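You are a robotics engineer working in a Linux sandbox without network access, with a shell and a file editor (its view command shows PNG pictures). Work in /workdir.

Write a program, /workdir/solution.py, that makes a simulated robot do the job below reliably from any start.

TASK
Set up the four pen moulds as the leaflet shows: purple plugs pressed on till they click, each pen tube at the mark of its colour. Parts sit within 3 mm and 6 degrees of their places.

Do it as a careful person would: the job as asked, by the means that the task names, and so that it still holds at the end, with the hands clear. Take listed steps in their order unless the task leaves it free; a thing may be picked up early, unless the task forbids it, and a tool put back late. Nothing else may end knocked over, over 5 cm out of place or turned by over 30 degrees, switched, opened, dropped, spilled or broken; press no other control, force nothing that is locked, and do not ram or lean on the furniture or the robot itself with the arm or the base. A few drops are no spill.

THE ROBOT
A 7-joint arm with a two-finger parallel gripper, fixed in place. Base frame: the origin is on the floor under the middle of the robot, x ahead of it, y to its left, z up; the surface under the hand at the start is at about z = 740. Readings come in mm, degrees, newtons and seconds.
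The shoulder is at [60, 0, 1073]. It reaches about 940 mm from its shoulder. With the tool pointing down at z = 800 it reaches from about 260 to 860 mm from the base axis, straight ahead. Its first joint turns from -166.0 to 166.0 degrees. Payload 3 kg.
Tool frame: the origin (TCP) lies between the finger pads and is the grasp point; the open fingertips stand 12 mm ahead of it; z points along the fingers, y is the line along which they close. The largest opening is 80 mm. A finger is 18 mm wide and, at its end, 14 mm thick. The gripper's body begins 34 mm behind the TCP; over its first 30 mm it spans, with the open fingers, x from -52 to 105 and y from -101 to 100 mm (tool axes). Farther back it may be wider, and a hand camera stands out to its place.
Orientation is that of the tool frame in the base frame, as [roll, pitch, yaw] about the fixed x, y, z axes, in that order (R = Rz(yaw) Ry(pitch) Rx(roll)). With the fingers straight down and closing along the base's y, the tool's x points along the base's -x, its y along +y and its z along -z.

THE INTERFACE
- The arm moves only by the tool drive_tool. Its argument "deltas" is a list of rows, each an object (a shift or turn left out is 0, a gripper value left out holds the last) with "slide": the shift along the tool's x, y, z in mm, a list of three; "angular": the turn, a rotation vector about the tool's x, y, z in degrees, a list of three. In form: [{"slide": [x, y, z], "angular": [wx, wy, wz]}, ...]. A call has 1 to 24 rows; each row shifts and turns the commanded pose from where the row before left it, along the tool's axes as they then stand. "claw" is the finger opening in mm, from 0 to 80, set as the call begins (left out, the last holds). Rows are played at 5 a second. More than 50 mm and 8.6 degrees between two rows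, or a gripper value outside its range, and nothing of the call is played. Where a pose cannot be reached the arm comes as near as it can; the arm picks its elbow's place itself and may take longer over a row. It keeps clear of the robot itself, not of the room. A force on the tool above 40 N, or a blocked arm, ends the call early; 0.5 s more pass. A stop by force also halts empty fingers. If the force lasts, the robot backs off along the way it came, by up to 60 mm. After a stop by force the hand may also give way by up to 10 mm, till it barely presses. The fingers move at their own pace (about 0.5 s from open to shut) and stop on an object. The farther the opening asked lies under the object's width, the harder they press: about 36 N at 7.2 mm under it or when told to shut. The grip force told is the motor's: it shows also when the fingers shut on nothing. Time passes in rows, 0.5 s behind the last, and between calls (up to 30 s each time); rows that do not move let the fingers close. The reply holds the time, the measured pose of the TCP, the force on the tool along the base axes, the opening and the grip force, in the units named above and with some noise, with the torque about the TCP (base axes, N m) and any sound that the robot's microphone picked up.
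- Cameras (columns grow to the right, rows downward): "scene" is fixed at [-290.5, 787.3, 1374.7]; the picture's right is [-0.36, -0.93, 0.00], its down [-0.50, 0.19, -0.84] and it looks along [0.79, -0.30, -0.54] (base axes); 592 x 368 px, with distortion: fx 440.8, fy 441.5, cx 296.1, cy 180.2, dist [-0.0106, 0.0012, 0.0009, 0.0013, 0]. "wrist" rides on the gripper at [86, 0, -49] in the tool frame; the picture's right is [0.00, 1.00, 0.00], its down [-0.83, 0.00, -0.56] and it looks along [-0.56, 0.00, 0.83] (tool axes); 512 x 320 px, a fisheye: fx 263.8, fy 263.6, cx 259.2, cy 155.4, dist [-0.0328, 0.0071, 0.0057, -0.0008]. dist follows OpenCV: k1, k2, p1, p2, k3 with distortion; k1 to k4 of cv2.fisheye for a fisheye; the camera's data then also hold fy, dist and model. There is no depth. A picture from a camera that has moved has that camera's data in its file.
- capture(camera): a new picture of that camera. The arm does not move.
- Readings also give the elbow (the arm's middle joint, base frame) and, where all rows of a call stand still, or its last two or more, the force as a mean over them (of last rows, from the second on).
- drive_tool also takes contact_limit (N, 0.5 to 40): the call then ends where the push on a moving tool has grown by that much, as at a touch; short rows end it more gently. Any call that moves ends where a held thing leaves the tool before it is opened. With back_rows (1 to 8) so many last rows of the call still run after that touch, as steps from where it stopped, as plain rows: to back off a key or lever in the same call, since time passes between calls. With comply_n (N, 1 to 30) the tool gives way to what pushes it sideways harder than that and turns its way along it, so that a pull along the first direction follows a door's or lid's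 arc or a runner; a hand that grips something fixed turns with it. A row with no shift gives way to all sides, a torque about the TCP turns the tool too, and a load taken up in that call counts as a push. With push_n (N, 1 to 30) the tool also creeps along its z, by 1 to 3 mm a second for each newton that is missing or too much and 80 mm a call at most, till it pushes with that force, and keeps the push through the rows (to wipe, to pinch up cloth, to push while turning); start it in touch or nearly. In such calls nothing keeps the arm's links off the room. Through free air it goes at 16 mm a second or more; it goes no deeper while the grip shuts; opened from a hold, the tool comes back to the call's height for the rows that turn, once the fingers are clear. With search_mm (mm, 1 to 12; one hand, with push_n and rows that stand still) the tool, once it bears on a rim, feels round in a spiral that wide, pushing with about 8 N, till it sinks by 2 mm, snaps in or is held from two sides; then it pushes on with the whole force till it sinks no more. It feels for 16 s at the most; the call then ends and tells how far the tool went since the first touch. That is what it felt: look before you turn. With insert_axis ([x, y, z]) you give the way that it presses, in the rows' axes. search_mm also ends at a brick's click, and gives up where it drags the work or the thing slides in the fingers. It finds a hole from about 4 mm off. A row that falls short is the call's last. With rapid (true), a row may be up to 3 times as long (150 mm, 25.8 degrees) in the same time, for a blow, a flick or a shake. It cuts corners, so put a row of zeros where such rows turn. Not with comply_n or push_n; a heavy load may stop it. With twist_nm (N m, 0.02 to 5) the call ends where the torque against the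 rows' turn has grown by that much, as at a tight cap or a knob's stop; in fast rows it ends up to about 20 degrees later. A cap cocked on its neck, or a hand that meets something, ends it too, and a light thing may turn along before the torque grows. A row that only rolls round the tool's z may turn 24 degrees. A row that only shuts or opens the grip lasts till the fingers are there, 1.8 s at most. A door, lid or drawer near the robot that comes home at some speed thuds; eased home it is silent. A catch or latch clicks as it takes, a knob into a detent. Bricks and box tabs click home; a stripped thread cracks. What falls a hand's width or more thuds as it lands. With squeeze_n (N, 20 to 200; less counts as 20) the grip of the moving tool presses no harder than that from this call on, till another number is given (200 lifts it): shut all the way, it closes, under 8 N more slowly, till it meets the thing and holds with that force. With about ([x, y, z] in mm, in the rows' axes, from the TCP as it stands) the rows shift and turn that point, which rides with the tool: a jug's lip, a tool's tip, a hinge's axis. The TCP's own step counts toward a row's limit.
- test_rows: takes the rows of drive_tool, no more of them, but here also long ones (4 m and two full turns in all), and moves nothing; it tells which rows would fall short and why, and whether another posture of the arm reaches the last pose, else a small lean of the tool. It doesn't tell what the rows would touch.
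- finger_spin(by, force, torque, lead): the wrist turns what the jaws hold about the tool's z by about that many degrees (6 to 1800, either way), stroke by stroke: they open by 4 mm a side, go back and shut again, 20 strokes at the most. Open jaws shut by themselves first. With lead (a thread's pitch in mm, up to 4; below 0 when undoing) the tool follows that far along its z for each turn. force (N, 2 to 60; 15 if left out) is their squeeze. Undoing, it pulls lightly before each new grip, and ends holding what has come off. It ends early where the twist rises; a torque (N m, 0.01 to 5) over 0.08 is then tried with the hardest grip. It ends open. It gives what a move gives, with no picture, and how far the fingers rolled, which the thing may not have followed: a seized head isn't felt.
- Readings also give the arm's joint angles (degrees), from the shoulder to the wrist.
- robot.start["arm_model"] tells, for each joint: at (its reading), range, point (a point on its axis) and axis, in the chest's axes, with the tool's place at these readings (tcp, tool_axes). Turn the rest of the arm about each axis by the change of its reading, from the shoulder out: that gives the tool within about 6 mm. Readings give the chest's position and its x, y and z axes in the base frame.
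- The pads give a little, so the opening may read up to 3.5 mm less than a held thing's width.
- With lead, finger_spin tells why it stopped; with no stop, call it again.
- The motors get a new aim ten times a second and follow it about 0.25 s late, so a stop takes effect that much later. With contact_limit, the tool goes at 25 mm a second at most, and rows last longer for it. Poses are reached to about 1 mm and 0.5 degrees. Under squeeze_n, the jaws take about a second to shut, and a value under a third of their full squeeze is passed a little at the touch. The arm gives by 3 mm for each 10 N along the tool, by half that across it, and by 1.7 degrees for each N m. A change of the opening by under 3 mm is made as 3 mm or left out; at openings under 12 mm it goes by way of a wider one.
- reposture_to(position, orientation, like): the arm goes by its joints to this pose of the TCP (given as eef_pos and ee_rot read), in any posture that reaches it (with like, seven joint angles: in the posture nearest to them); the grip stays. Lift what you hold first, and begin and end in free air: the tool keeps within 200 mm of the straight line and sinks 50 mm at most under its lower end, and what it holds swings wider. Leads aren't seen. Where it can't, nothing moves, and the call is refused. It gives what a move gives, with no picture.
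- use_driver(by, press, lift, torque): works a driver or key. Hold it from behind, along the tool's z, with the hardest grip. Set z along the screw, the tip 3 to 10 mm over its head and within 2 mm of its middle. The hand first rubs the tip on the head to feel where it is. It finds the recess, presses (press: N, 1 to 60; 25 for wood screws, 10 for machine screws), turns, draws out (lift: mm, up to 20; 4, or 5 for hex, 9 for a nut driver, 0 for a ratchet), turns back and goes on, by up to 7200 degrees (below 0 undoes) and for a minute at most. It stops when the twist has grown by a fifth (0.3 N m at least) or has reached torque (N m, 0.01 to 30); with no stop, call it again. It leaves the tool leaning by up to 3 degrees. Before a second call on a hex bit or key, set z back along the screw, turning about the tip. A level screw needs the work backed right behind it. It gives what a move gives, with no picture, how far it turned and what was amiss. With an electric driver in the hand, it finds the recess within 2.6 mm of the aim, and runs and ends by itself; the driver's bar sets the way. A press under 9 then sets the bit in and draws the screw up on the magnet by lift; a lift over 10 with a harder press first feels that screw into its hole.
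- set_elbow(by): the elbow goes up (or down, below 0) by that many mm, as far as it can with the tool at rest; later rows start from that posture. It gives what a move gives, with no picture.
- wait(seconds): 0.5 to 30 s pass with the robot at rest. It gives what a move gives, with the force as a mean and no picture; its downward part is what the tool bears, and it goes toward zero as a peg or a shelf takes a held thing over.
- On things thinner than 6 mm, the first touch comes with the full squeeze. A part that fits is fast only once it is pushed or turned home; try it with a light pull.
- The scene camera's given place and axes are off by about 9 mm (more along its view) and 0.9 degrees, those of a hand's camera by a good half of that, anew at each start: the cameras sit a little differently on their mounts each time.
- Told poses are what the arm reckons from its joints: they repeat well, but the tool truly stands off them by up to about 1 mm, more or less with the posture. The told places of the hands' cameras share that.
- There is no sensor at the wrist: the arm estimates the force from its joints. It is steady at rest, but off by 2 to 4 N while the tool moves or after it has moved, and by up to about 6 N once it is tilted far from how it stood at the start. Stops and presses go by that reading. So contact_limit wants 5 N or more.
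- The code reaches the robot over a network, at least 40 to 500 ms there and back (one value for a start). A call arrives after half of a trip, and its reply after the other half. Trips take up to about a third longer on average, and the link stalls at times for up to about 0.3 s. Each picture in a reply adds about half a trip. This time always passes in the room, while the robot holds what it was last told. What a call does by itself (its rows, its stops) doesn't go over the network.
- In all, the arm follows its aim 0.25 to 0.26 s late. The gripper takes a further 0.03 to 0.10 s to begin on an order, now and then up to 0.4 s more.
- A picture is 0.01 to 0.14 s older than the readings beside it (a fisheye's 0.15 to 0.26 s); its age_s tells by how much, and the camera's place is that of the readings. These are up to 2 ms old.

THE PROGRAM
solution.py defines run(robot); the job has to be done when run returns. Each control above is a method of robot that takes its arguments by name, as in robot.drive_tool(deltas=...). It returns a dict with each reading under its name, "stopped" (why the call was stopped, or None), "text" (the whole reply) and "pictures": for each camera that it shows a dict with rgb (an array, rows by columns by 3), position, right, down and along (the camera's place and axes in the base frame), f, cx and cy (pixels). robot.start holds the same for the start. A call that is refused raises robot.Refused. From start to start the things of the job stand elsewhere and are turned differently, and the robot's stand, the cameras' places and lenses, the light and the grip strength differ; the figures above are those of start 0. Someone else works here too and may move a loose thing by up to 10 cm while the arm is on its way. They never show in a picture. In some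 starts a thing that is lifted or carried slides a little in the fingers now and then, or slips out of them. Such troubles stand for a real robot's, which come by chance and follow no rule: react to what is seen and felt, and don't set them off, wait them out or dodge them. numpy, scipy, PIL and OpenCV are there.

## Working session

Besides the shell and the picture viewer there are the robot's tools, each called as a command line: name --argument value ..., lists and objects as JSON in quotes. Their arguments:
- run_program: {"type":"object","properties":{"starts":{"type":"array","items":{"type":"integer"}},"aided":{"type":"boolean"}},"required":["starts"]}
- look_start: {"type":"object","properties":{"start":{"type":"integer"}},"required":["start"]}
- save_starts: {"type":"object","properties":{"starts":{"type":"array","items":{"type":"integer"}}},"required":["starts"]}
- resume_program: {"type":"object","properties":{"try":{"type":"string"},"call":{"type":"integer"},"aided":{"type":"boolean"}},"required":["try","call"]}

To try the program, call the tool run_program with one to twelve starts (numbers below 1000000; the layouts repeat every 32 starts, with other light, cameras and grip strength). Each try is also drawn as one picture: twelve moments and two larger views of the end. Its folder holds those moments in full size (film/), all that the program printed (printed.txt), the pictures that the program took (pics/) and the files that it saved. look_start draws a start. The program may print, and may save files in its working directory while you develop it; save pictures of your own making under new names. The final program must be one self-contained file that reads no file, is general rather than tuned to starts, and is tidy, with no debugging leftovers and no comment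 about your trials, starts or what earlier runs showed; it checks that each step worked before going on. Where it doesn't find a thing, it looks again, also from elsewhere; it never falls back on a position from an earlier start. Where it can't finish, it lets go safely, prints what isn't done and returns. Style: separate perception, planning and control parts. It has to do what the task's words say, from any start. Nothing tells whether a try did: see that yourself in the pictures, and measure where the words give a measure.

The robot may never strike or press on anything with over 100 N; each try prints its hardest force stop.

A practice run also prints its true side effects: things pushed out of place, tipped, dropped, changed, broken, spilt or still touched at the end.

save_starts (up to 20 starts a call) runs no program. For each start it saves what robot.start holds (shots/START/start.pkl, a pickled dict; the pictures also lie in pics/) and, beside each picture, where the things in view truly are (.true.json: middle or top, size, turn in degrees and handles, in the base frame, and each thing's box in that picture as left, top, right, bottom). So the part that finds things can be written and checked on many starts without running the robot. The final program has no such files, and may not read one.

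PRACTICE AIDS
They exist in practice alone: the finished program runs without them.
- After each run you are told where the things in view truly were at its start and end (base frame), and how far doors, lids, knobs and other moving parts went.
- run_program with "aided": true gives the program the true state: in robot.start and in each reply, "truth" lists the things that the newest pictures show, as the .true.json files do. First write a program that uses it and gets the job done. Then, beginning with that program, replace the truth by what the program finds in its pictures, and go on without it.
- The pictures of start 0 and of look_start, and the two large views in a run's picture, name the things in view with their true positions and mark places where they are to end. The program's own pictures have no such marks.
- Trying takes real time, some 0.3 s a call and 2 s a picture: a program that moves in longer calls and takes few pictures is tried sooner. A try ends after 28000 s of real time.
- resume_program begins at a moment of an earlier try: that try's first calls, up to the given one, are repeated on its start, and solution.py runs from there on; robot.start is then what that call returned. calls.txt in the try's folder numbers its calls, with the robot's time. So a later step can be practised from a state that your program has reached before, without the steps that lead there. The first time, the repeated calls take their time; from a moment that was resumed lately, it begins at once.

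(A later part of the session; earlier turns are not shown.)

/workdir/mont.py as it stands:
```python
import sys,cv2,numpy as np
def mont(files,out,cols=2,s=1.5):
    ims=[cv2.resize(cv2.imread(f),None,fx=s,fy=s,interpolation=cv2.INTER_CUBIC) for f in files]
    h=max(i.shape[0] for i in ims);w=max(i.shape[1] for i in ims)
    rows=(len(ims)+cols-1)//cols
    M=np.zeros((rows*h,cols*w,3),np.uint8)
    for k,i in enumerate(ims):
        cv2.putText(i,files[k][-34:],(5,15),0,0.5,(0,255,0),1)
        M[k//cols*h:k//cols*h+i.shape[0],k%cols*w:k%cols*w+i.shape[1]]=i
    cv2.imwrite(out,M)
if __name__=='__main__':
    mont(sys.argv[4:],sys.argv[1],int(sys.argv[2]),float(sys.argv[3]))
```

View /workdir/v/a.png

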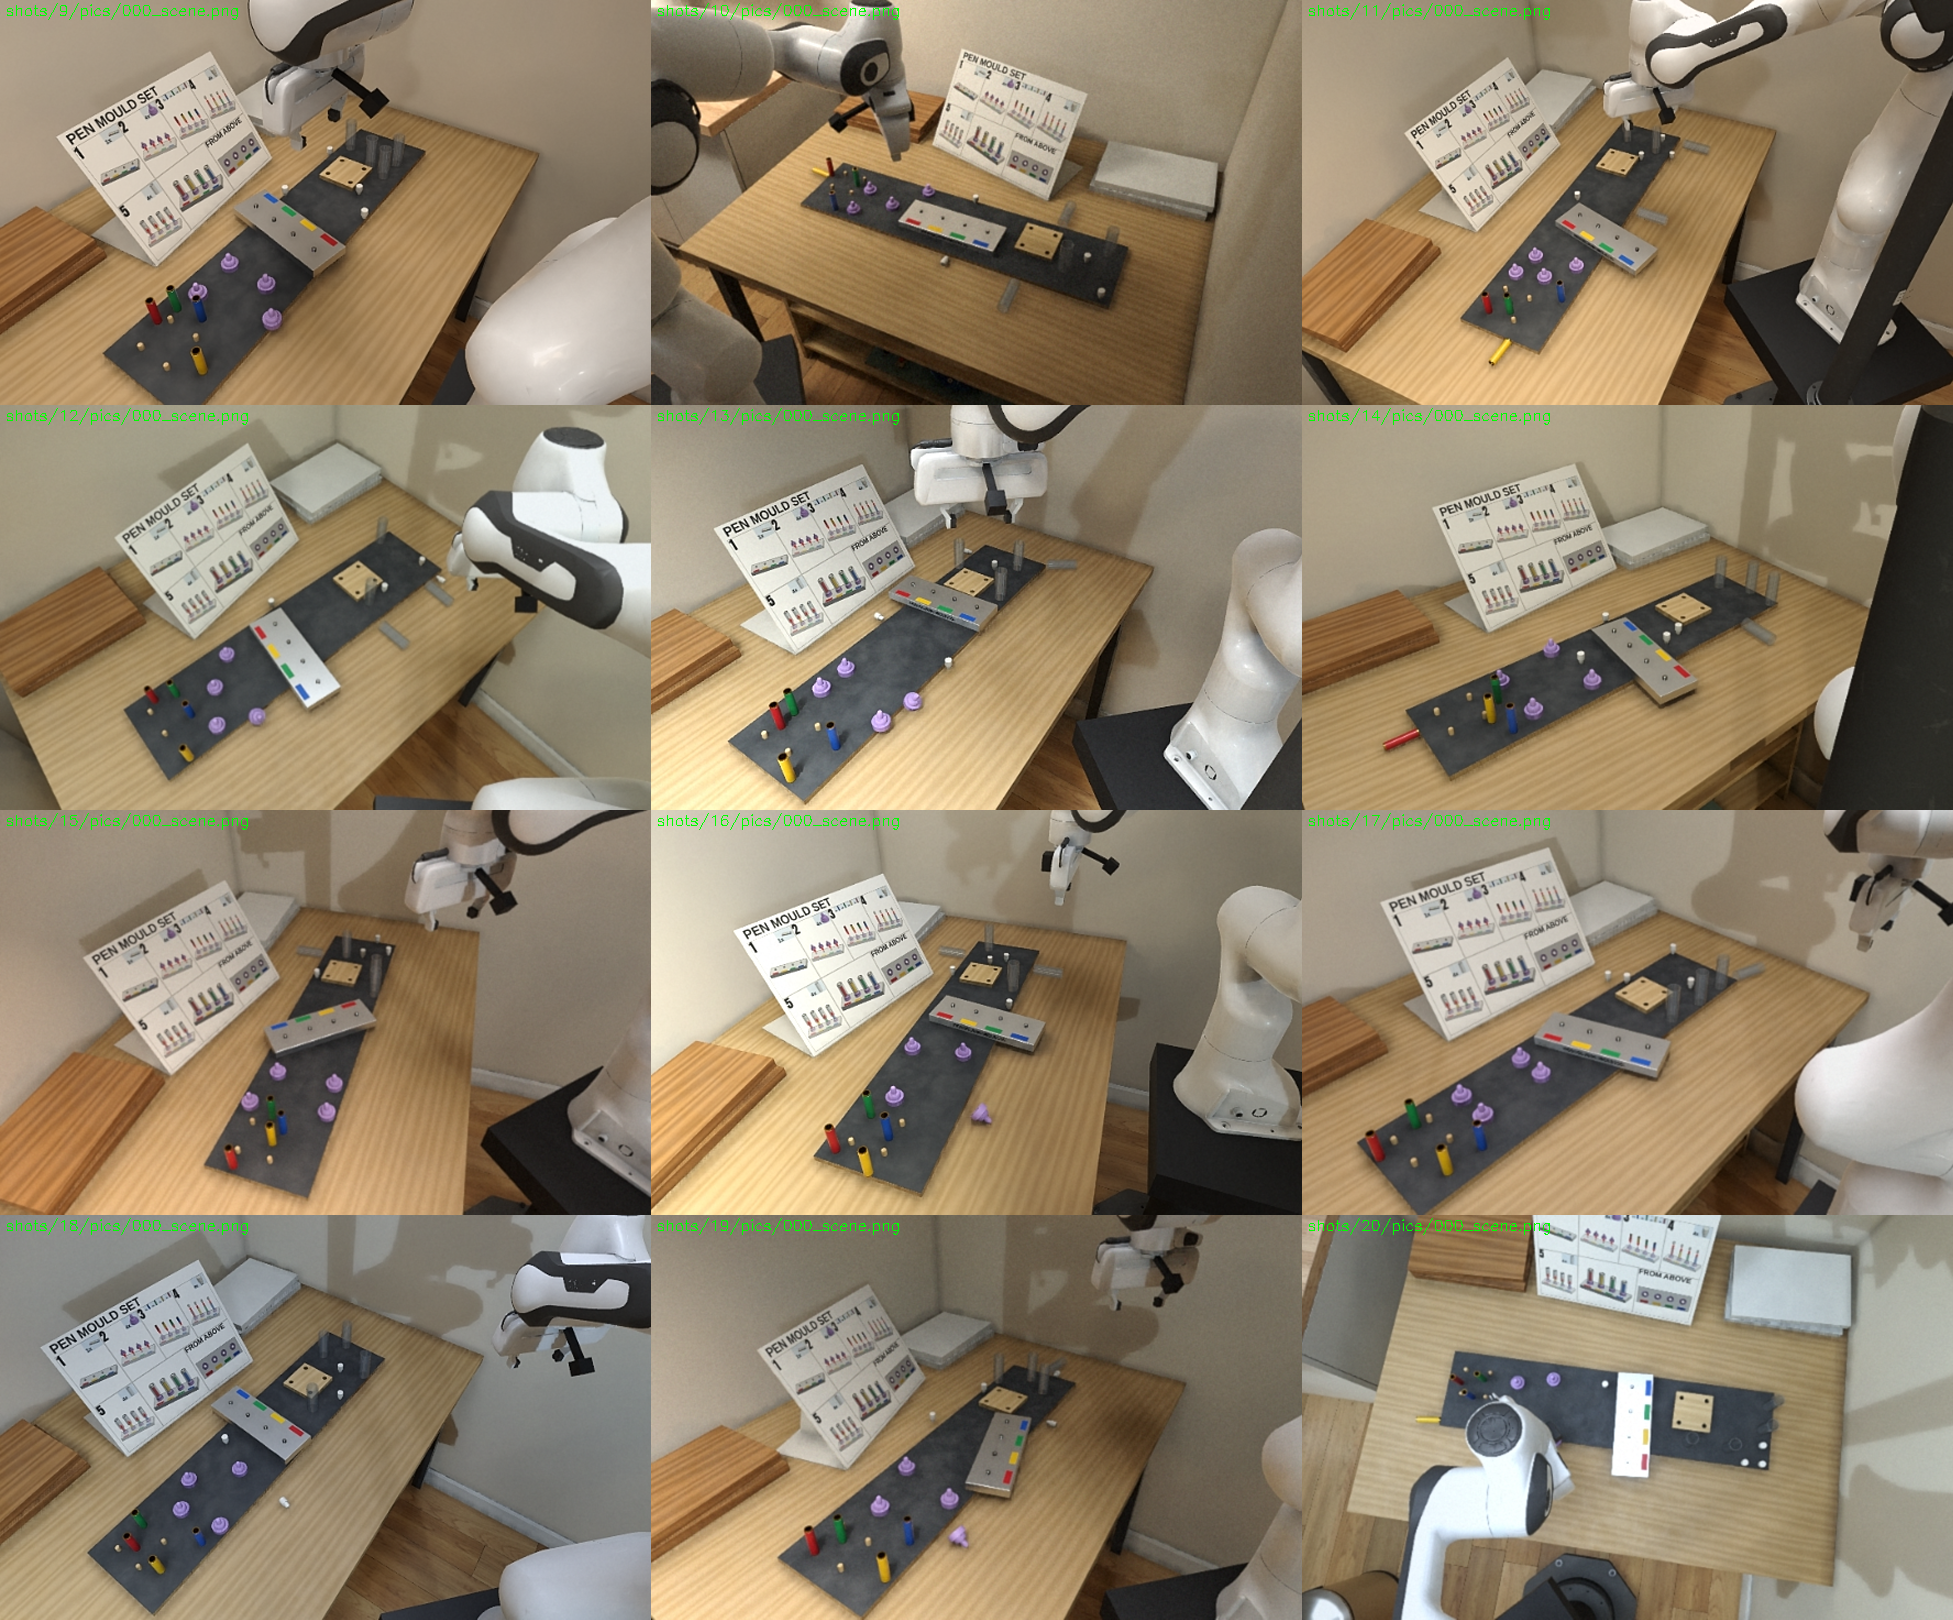

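View /workdir/v/b.png

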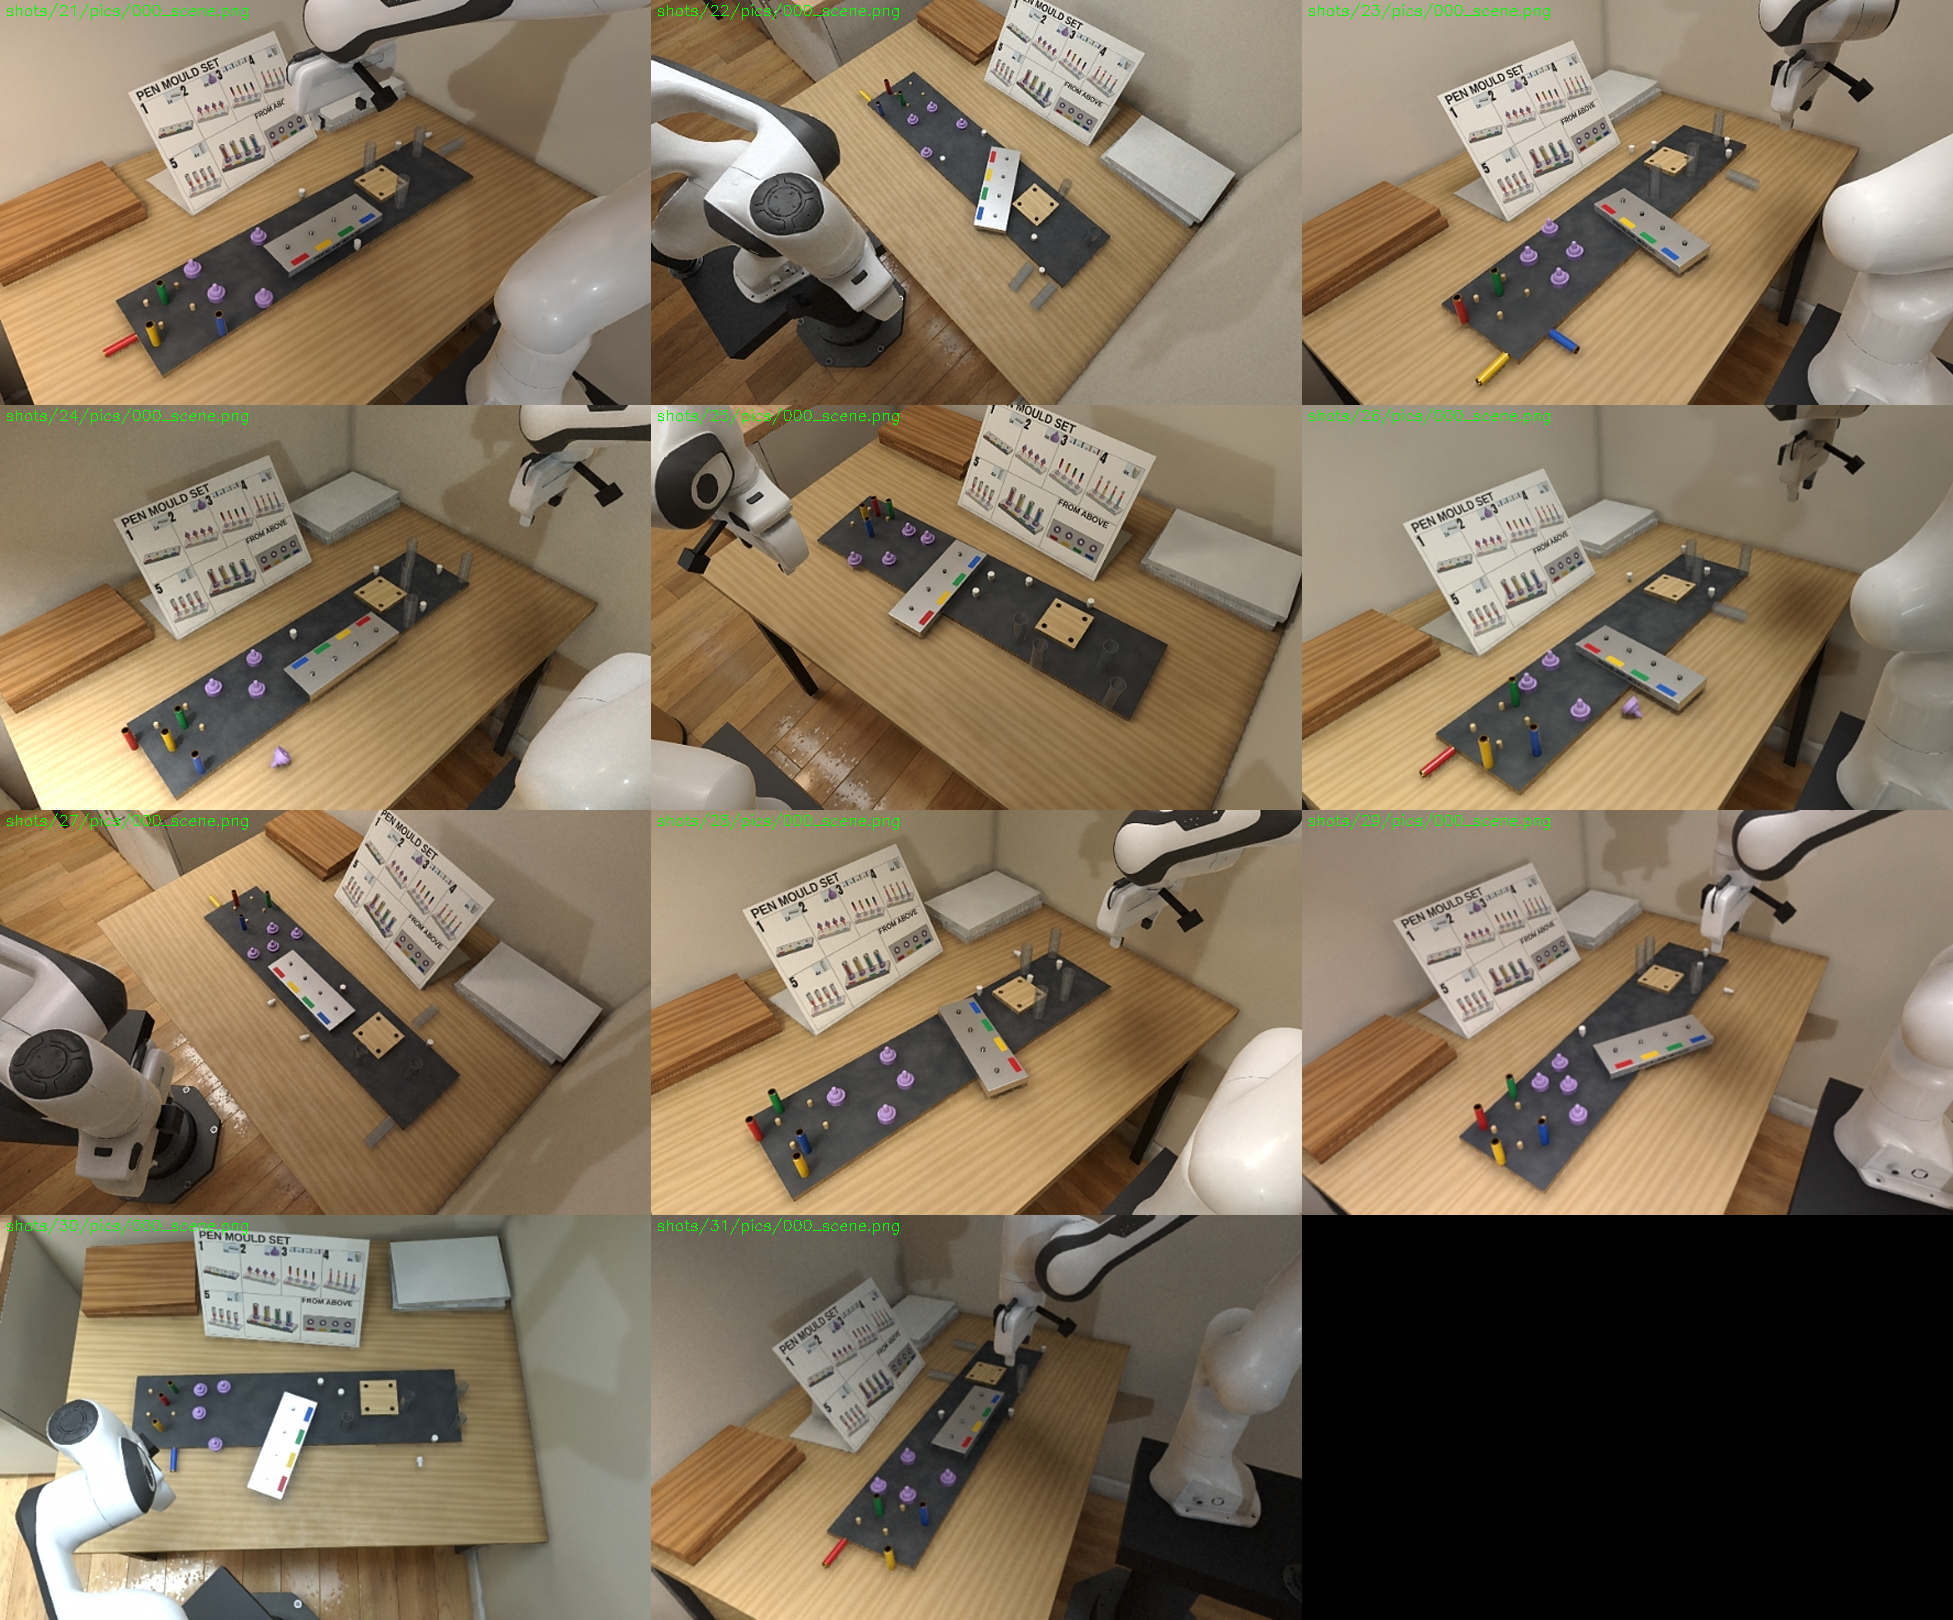

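```bash
cd /workdir; cat > base_lib.py <<'E'
import numpy as np, cv2, pickle, json
from scipy.spatial.transform import Rotation as Rot
def Rof(r): return Rot.from_euler('xyz',r['ee_rot'],degrees=True).as_matrix()
def eul(R): return Rot.from_matrix(R).as_euler('xyz',degrees=True).tolist()
def down(yaw,pitch=0):
    # yaw: heading in which the camera looks; pitch: lean of fingers toward heading
    return (Rot.from_euler('z',yaw,degrees=True)*Rot.from_euler('y',-pitch,degrees=True)).as_matrix()@np.diag([-1.,1,-1])
class A:
    def __init__(s,robot): s.r=robot; s.last=robot.start; s.n=0
    def go(s,p,R,**k):
        p0=np.array(s.last['eef_pos']);R0=Rof(s.last);p=np.array(p,float)
        rv=Rot.from_matrix(R0.T@R).as_rotvec()
        n=int(max(np.linalg.norm(p-p0)/k.pop('step',40),np.degrees(np.linalg.norm(rv))/8))+1
        rows=[]
        for i in range(n):
            Ri=R0@Rot.from_rotvec(rv*i/n).as_matrix()
            rows.append({'slide':(Ri.T@(p-p0)/n).tolist(),'angular':np.degrees(rv/n).tolist()})
        for i in range(0,n,24):
            s.last=s.r.drive_tool(deltas=rows[i:i+24],**k)
        print('go',np.round(p,1),s.last['eef_pos'],s.last['ee_rot'],s.last['stopped'],s.last['joint angles'],list(s.last['pictures']) if 'pictures' in s.last else None)
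        return s.last
    def cap(s,name,cam='wrist'):
        r=s.r.capture(camera=cam)
        pickle.dump(r,open(name+'.pkl','wb'))
        cv2.imwrite(name+'.png',r['pictures'][cam]['rgb'][:,:,::-1])
        return r
E
cat base_lib.py > solution.py; cat >> solution.py <<'E'
def run(robot):
    a=A(robot)
    r=a.go([600,-50,1000],down(0,20)); print(r['text']); print({k:(v if k not in('pictures','text') else '') for k,v in r.items()})
    r=a.cap('x0'); print(r['text']); print(r.keys())
    a.go([760,-50,960],down(0,30)); a.cap('x1')
    a.go([780,30,980],down(0,30)); a.cap('x2')
    a.go([780,-110,980],down(0,30)); a.cap('x3')
    a.go([780,30,900],down(0,30)); a.cap('x4')
    a.go([780,-110,900],down(0,30)); a.cap('x5')
    a.go([600,-80,900],down(0,0)); a.cap('x6')
    a.go([600,-80,830],down(0,0)); a.cap('x7')
    a.go([600,60,850],down(0,0)); a.cap('x8')
    a.go([600,220,870],down(0,0)); a.cap('x9')
    a.go([520,-310,900],down(0,0));
    a.go([500,-310,820],down(0,0)); a.cap('x10')
    a.go([500,-310,900],down(0,0));
    a.go([600,-460,900],down(0,0)); a.cap('x11')
    print(robot.test_rows(deltas=[{'slide':[-400,0,100]}]))
    print([x for x in dir(robot) if not x.startswith('_')])
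E
```

```text
(no output)
```

run_program --starts '[1]' --aided true

```text
start 1: the program ran to its end; ended at 33 s after 27 calls; force stops 0; side effects: none; picture: runs/004_start1/film.png
truly, at the start (base frame, mm): pen mould base middle [603.0, -79.0, 766.0], turned -174.0 degrees; pen tube middle [692.0, 260.0, 782.0], turned 34.0 degrees; top stopper middle [603.0, -437.0, 764.0], turned 74.0 degrees; clear sleeve middle [455.0, -390.0, 755.0], turned -95.0 degrees; pen tube middle [613.0, 268.0, 782.0], turned 117.0 degrees; top stopper middle [513.0, -308.0, 764.0], turned 179.0 degrees; clear sleeve middle [630.0, -521.0, 792.0], turned -29.0 degrees; pen tube middle [645.0, 190.0, 782.0], turned -3.0 degrees; top stopper middle [749.0, -200.0, 752.0], turned -173.0 degrees; clear sleeve middle [690.0, -457.0, 792.0], turned -152.0 degrees; pen tube middle [569.0, 204.0, 782.0], turned 166.0 degrees; top stopper middle [538.0, -524.0, 764.0], turned 82.0 degrees; clear sleeve middle [554.0, -457.0, 792.0], turned 172.0 degrees; foot plug middle [580.0, 108.0, 769.0], turned -34.0 degrees; foot plug middle [569.0, 33.0, 769.0], turned 135.0 degrees; foot plug middle [689.0, 94.0, 769.0], turned 40.0 degrees
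truly, at the end (base frame, mm): pen mould base middle [603.0, -79.0, 766.0], turned -174.0 degrees; pen tube middle [692.0, 260.0, 782.0], turned 34.0 degrees; top stopper middle [603.0, -437.0, 764.0], turned 74.0 degrees; clear sleeve middle [455.0, -390.0, 755.0], turned -95.0 degrees; pen tube middle [613.0, 268.0, 782.0], turned 117.0 degrees; top stopper middle [513.0, -308.0, 764.0], turned 179.0 degrees; clear sleeve middle [630.0, -521.0, 792.0], turned -29.0 degrees; pen tube middle [645.0, 190.0, 782.0], turned -3.0 degrees; top stopper middle [749.0, -200.0, 752.0], turned -173.0 degrees; clear sleeve middle [690.0, -457.0, 792.0], turned -152.0 degrees; pen tube middle [569.0, 204.0, 782.0], turned 166.0 degrees; top stopper middle [538.0, -524.0, 764.0], turned 82.0 degrees; clear sleeve middle [554.0, -457.0, 792.0], turned 172.0 degrees; foot plug middle [580.0, 108.0, 769.0], turned -34.0 degrees; foot plug middle [569.0, 33.0, 769.0], turned 135.0 degrees; foot plug middle [689.0, 94.0, 769.0], turned 40.0 degrees
ees; no clear posture reaches the last pose from here)', 'would fall short': 'row 1 (row 1: the arm is stretched; short by 285.0 mm and 0.0 degrees; no clear posture reaches the last pose from here)', 'truth': [{'name': 'pen mould base', 'centre': [603.0, -79.0, 766.0], 'size': [260.0, 90.0, 30.0], 'yaw': -174.0, 'tilt': 1, 'foot_top_z': [750.0, 782.0]}, {'name': 'pen tube', 'centre': [692.0, 260.0, 782.0], 'size': [16.0, 16.0, 60.0], 'yaw': 34.0, 'tilt': 0, 'foot_top_z': [752.0, 812.0]}, {'name': 'top stopper', 'centre': [603.0, -437.0, 764.0], 'size': [15.0, 15.0, 25.0], 'yaw': 74.0, 'tilt': 0, 'foot_top_z': [752.0, 777.0]}, {'name': 'clear sleeve', 'centre': [455.0, -390.0, 755.0], 'size': [30.0, 30.0, 80.0], 'yaw': -95.0, 'tilt': 90, 'foot_top_z':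 [740.0, 770.0]}, {'name': 'pen tube', 'centre': [613.0, 268.0, 782.0], 'size': [16.0, 16.0, 60.0], 'yaw': 117.0, 'tilt': 0, 'foot_top_z': [752.0, 812.0]}, {'name': 'top stopper', 'centre': [513.0, -308.0, 764.0], 'size': [15.0, 15.0, 25.0], 'yaw': 179.0, 'tilt': 0, 'foot_top_z': [752.0, 777.0]}, {'name': 'clear sleeve', 'centre': [630.0, -521.0, 792.0], 'size': [30.0, 30.0, 80.0], 'yaw': -29.0, 'tilt': 0, 'foot_top_z': [752.0, 832.0]}, {'name': 'pen tube', 'centre': [645.0, 190.0, 782.0], 'size': [16.0, 16.0, 60.0], 'yaw': -3.0, 'tilt': 0, 'foot_top_z': [752.0, 812.0]}, {'name': 'top stopper', 'centre': [749.0, -200.0, 752.0], 'size': [15.0, 15.0, 25.0], 'yaw': -173.0, 'tilt': 0, 'foot_top_z': [740.0, 765.0]}, {'name': 'clear sleeve', 'centre': [690.0, -457.0, 792.0], 'size': [30.0, 30.0, 80.0], 'yaw': -152.0, 'tilt': 0, 'foot_top_z': [752.0, 832.0]}, {'name': 'pen tube', 'centre': [569.0, 204.0, 782.0], 'size': [16.0, 16.0, 60.0], 'yaw': 166.0, 'tilt': 0, 'foot_top_z': [752.0, 812.0]}, {'name': 'top stopper', 'centre': [538.0, -524.0, 764.0], 'size': [15.0, 15.0, 25.0], 'yaw': 82.0, 'tilt': 0, 'foot_top_z': [752.0, 777.0]}, {'name': 'clear sleeve', 'centre': [554.0, -457.0, 792.0], 'size': [30.0, 30.0, 80.0], 'yaw': 172.0, 'tilt': 0, 'foot_top_z': [752.0, 832.0]}, {'name': 'foot plug', 'centre': [580.0, 108.0, 769.0], 'size': [34.0, 34.0, 34.0], 'yaw': -34.0, 'tilt': 0, 'foot_top_z': [752.0, 786.0]}, {'name': 'foot plug', 'centre': [569.0, 33.0, 769.0], 'size': [34.0, 34.0, 34.0], 'yaw': 135.0, 'tilt': 0, 'foot_top_z': [752.0, 786.0]}, {'name': 'foot plug', 'centre': [689.0, 94.0, 769.0], 'size': [34.0, 34.0, 34.0], 'yaw': 40.0, 'tilt': 0, 'foot_top_z': [752.0, 786.0]}], 'pictures': {}}
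['Refused', 'start']
```

```bash
cd /workdir; ls runs/004_start1 runs/004_start1/*/; cut -c1-600 runs/004_start1/printed.txt; cat runs/004_start1/calls.txt | cut -c1-200 | head -8; cd runs/004_start1; python3 ../../mont.py ../../v/a.png 2 1.9 x1.png x2.png x3.png x4.png x5.png x0.png
```

```text
runs/004_start1:
calls.txt
film
film.png
pics
printed.txt
solution.py
x0.pkl
x0.png
x1.pkl
x1.png
x10.pkl
x10.png
x11.pkl
x11.png
x2.pkl
x2.png
x3.pkl
x3.png
x4.pkl
x4.png
x5.pkl
x5.png
x6.pkl
x6.png
x7.pkl
x7.png
x8.pkl
x8.png
x9.pkl
x9.png

runs/004_start1/film/:
00_0s.png
01_6s.png
02_6s.png
03_11s.png
04_11s.png
05_16s.png
06_16s.png
07_22s.png
08_22s.png
09_28s.png
10_28s.png
11_33s.png

runs/004_start1/pics/:
000_scene.json
000_scene.png
000_wrist.json
000_wrist.png
002_wrist.json
002_wrist.png
004_wrist.json
004_wrist.png
007_wrist.json
007_wrist.png
009_wrist.json
009_wrist.png
012_wrist.json
012_wrist.png
014_wrist.json
014_wrist.png
016_wrist.json
016_wrist.png
019_wrist.json
019_wrist.png
021_wrist.json
021_wrist.png
024_wrist.json
024_wrist.png
028_wrist.json
028_wrist.png
031_wrist.json
031_wrist.png
go [ 600.  -50. 1000.] [599.6, -49.9, 1000.4] [-180.0, 19.7, 179.8] None [0.0, -2.4, -5.3, 139.8, 3.8, 23.0, -8.4] []
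time_s: 1.5
eef_pos: [599.6, -49.9, 1000.4]
ee_rot: [-180.0, 19.7, 179.8]
wrist_force: [0.7, 1.1, -0.1]
ft_torque: [-0.08, 0.18, -0.09]
finger_gap: 79.9
grasp_force: 0.0
joint angles: [0.0, -2.4, -5.3, 139.8, 3.8, 23.0, -8.4]
elbow: [129.2, -7.7, 1392.1]
joints allow a turn about the tool's z of: [120.0, -200.0]
chest position: [-0.1, -0.1, 1073.0]
chest axes: [[1.0, 0.0, 0.0002], [0.0, 1.0, 0.0], [-0.0002, 0.0, 1.0]]
{'stopped': None, 'text': '', 'time_s': 1.5, 'eef_pos': [599.6, -49.9, 1000.4], 'ee_rot': [-180.0, 19.7, 179.8], 'wrist_force': [0.7, 1.1, -0.1], 'ft_torque': [-0.08, 0.18, -0.09], 'finger_gap': 79.9, 'grasp_force': 0.0, 'joint angles': [0.0, -2.4, -5.3, 139.8, 3.8, 23.0, -8.4], 'elbow': [129.2, -7.7, 1392.1], "joints allow a turn about the tool's z of": [120.0, -200.0], 'chest position': [-0.1, -0.1, 1073.0], 'chest axes': [[1.0, 0.0, 0.0002], [0.0, 1.0, 0.0], [-0.0002, 0.0, 1.0]], 'truth': [{'name': 'pen mould base', 'centre': [603.0, -79.0, 766.0], 'size': [260.0, 90.0, 30.0], 'yaw': -174.0
taken
dict_keys(['stopped', 'text', 'taken', 'truth', 'pictures'])
go [760. -50. 960.] [760.7, -49.7, 960.4] [-179.9, 30.1, -179.6] None [-1.3, 24.4, -2.1, 113.6, 11.6, 12.2, -14.0] []
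go [780.  30. 980.] [779.9, 30.0, 979.7] [-179.8, 30.1, 179.9] None [10.9, 25.3, -8.6, 109.3, 5.3, 15.7, -0.6] []
go [ 780. -110.  980.] [779.9, -110.2, 979.4] [179.9, 30.1, -179.9] None [-8.4, 26.3, 0.1, 106.9, 14.3, 17.5, -20.9] []
go [780.  30. 900.] [780.7, 30.1, 900.4] [179.8, 30.1, -180.0] None [9.5, 33.7, -6.6, 109.0, 9.7, 7.5, -4.2] []
go [ 780. -110.  900.] [779.4, -109.1, 900.5] [179.7, 30.0, -180.0] None [-12.8, 34.4, 5.3, 107.1, 12.4, 9.1, -21.0] []
go [600. -80. 900.] [600.8, -80.0, 899.7] [-179.7, 0.3, 179.6] None [-3.3, 14.2, -5.0, 128.1, 1.6, 37.4, -9.1] []
go [600. -80. 830.] [599.6, -79.3, 830.6] [179.9, -0.4, 180.0] None [-4.1, 22.9, -4.0, 127.7, 3.3, 29.9, -10.7] []
go [600.  60. 850.] [599.5, 60.2, 849.1] [179.9, 0.0, 179.7] None [7.8, 20.0, -1.3, 128.8, 1.0, 31.2, 5.9] []
go [600. 220. 870.] [599.1, 219.9, 870.9] [-179.8, 0.3, -179.8] None [20.2, 22.3, 2.1, 120.6, -1.9, 36.9, 23.4] []
go [ 520. -310.  900.] [521.5, -310.3, 898.3] [179.8, -0.1, -179.8] None [-19.2, 16.3, -14.8, 125.6, 6.7, 39.0, -38.8] []
go [ 500. -310.  820.] [500.1, -310.4, 820.5] [180.0, -0.1, -179.9] None [-19.7, 24.1, -14.4, 129.1, 12.4, 28.1, -44.0] []
go [ 500. -310.  900.] [499.9, -309.0, 899.8] [180.0, 0.0, -179.9] None [-17.2, 13.6, -17.7, 129.7, 6.7, 37.5, -39.8] []
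go [ 600. -460.  900.] [599.7, -460.4, 901.4] [-180.0, -0.2, 179.7] None [-27.9, 40.1, -15.8, 86.8, 12.1, 55.0, -46.8] []
{'stopped': None, 'text': 'would fall short: row 1 (row 1: the arm is stretched; short by 285.0 mm and 0.0 degrees; no clear posture reaches the last pose from here)', 'would fall short': 'row 1 (row 1: the arm is stretched; short by 285.0 mm and 0.0 degrees; no clear posture reaches the last pose from here)', 'truth': [{'name': 'pen mould base', 'centre': [603.0, -79.0, 766.0], 'size': [260.0, 90.0, 30.0], 'yaw': -174.0, 'tilt': 1, 'foot_top_z': [750.0, 782.0]}, {'name': 'pen tube', 'centre': [692.0, 260.0, 782.0], 'size': [16.0, 16.0, 60.0], 'yaw': 34.0, 'tilt': 0, 'foot_top_z': [752.0, 812.
['Refused', 'start']
1 1.5 s drive_tool
2 1.9 s capture
3 4.1 s drive_tool
4 4.5 s capture
5 6.2 s drive_tool
6 6.6 s capture
7 8.6 s drive_tool
8 9.0 s capture
```

View /workdir/v/a.png

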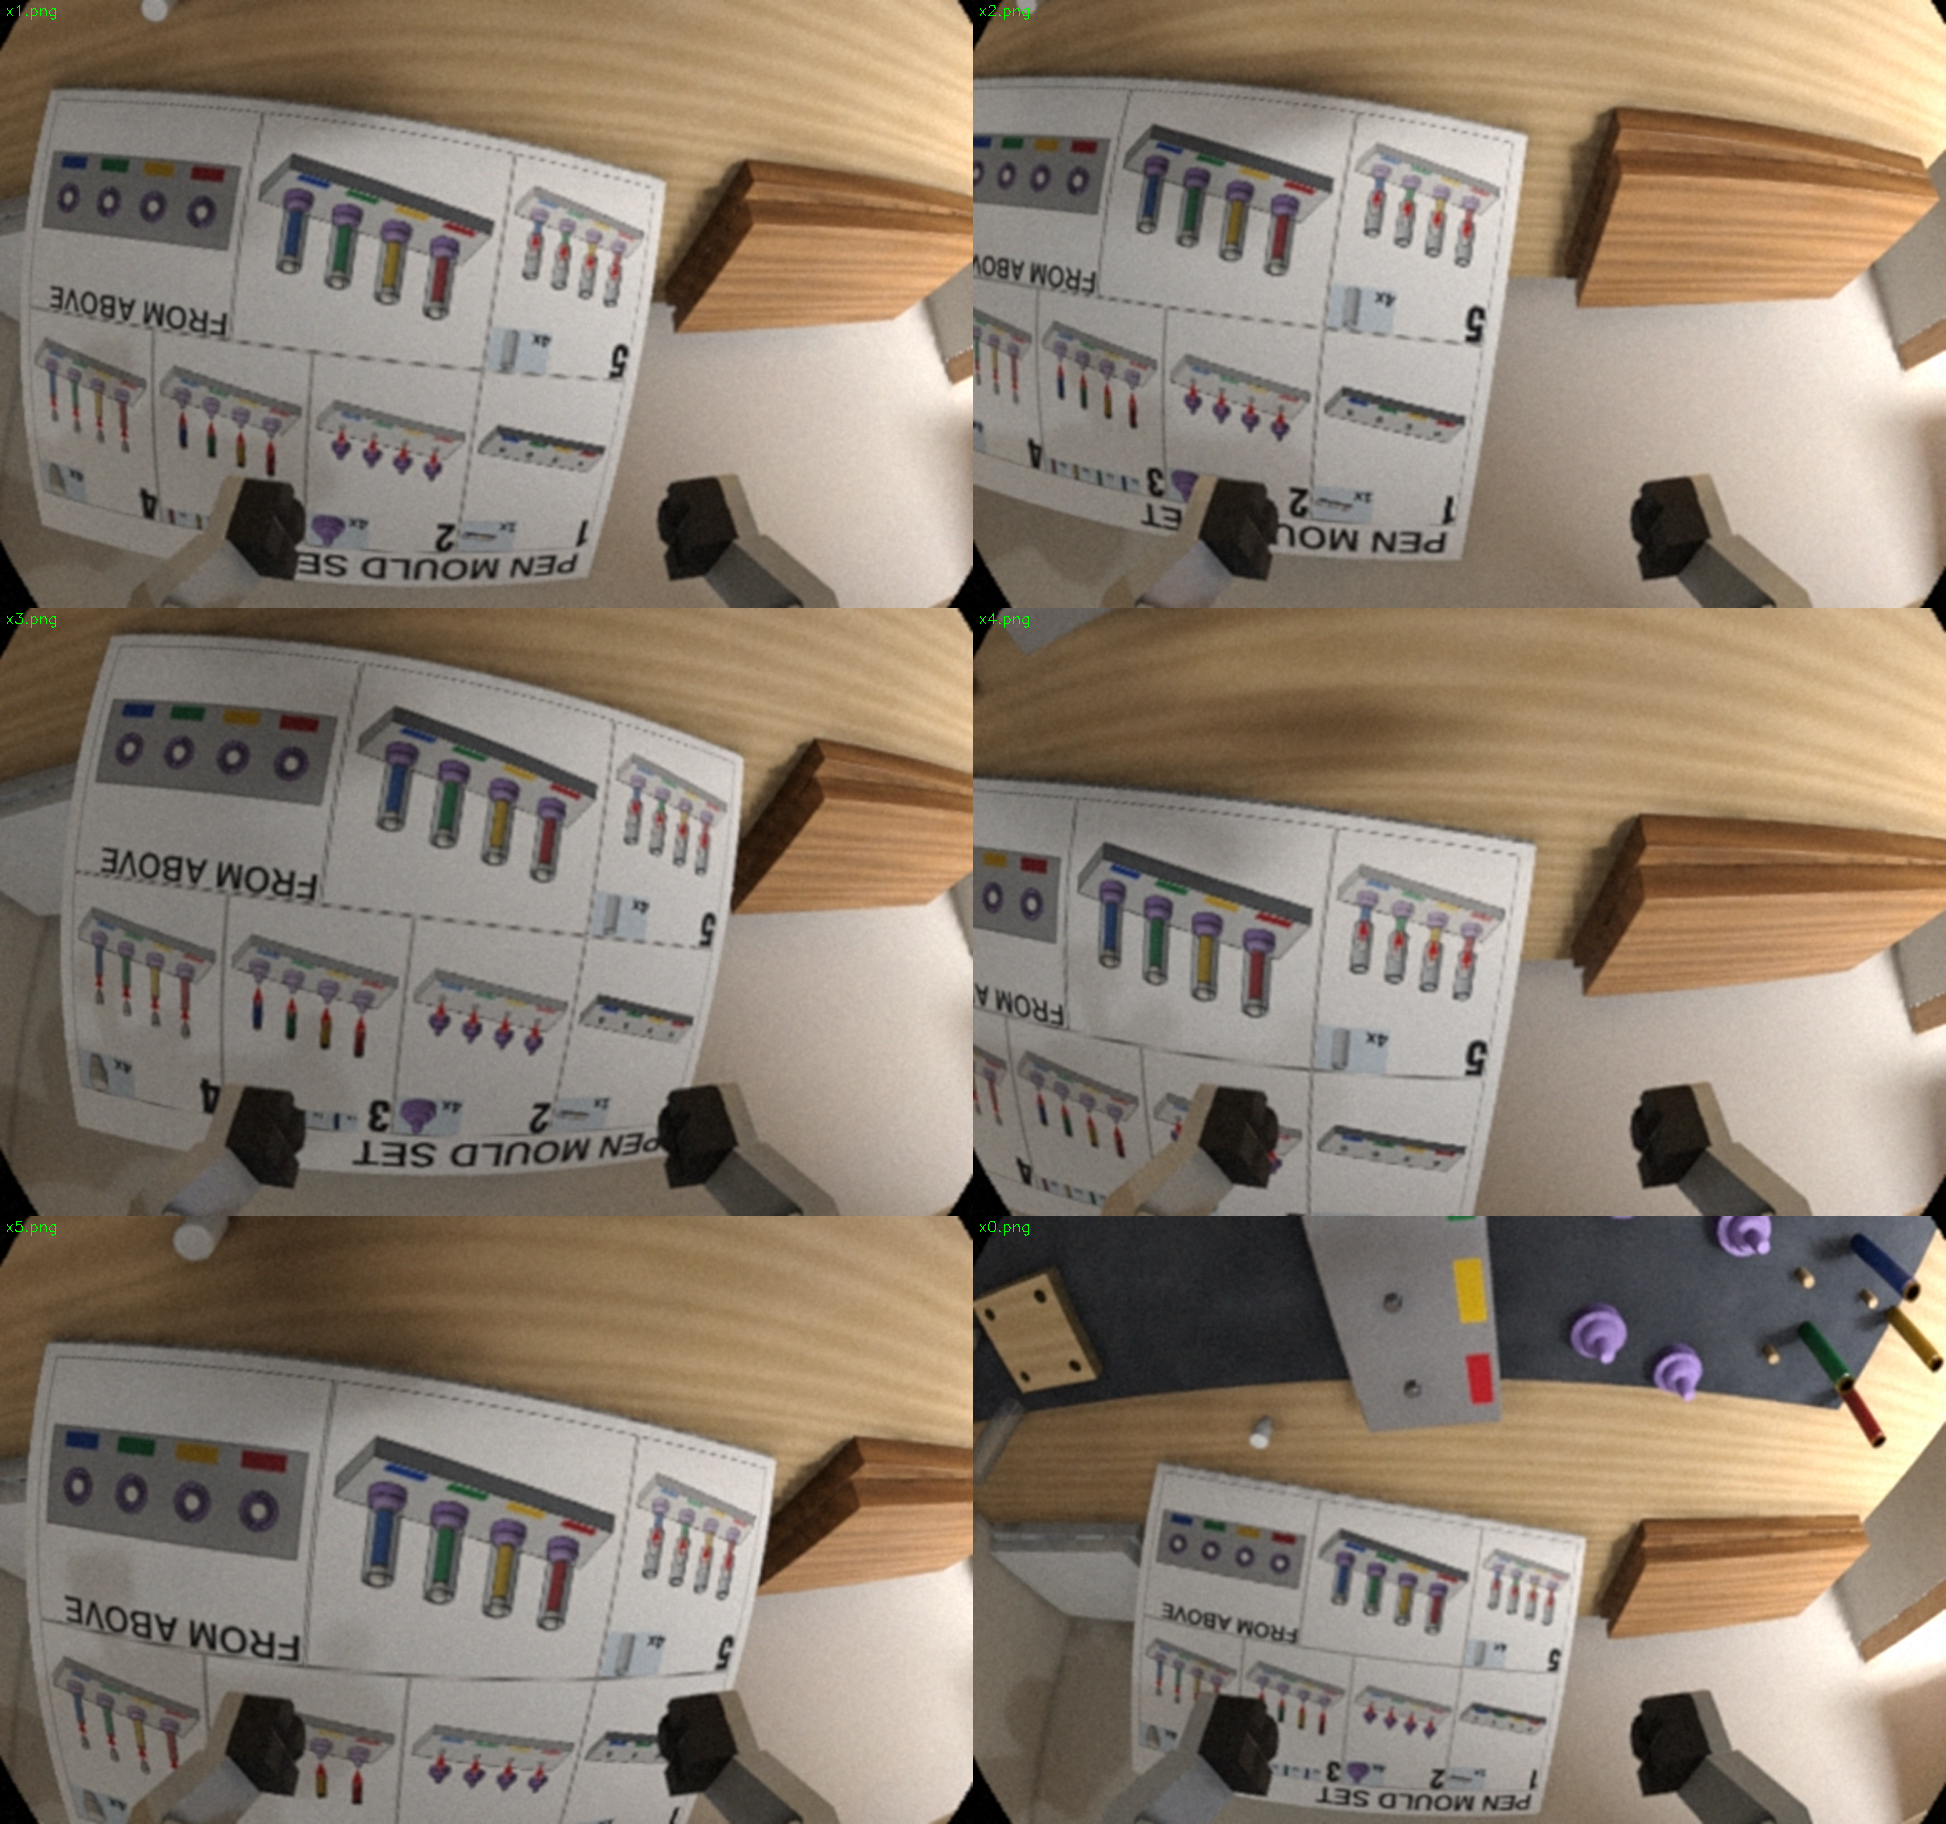

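View /workdir/runs/004_start1/film.png

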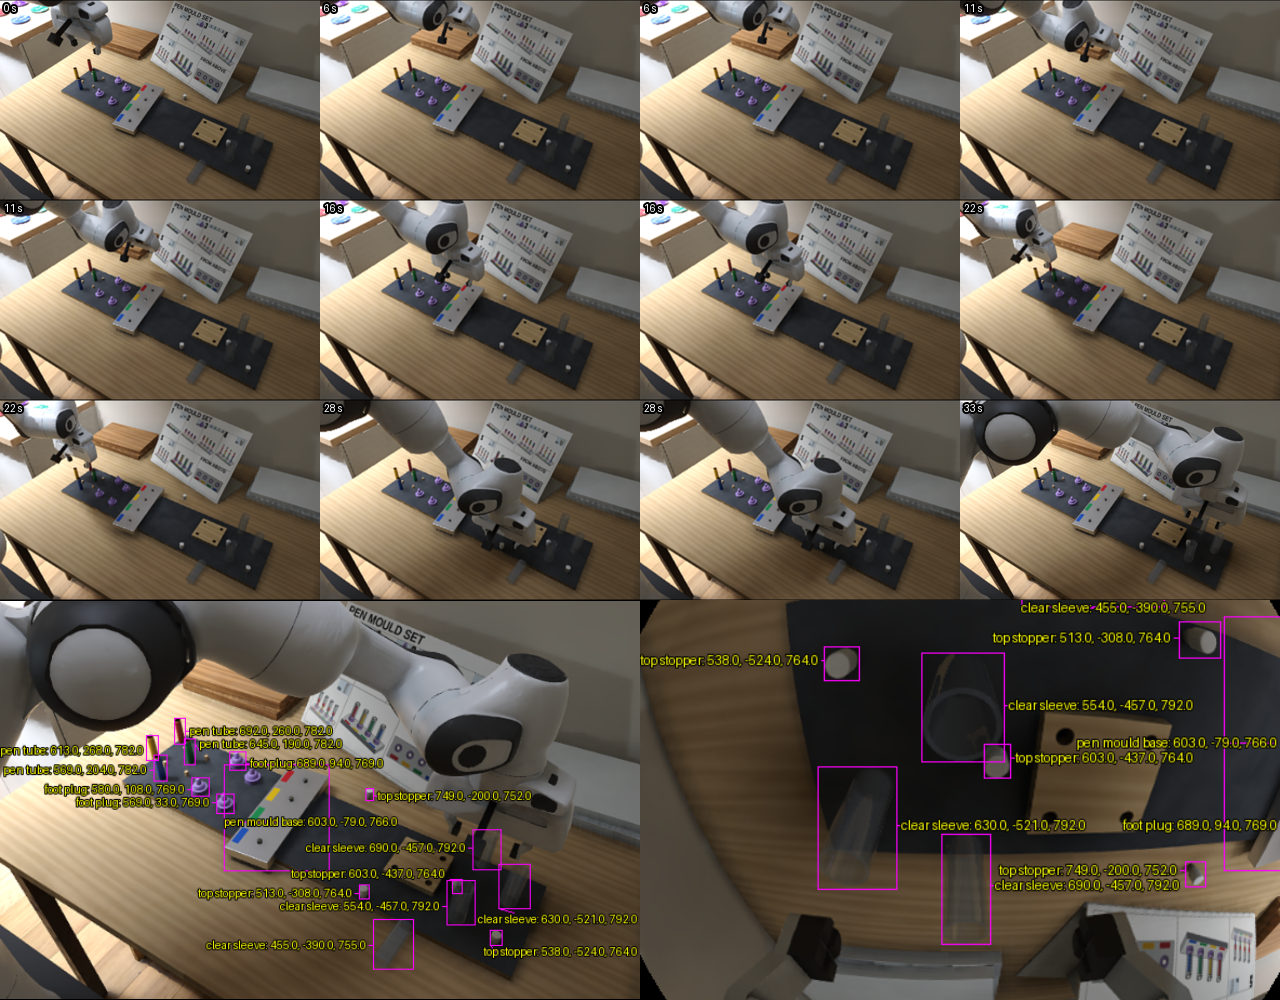

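```bash
cd /workdir/runs/004_start1; python3 ../../mont.py ../../v/a.png 2 1.9 x6.png x7.png x8.png x9.png x10.png x11.png; python3 -c "
import cv2
a=cv2.imread('x5.png')[40:300,0:420]; b=cv2.imread('x3.png')[140:290,20:380]
import numpy as np
a=cv2.resize(a[::-1,::-1],None,fx=4,fy=4,interpolation=cv2.INTER_CUBIC);b=cv2.resize(b[::-1,::-1],(a.shape[1],700),interpolation=cv2.INTER_CUBIC)
cv2.imwrite('../../v/b.png',np.clip(np.vstack([b,a])*1.5,0,255).astype('uint8'))"
```

```text
(no output)
```

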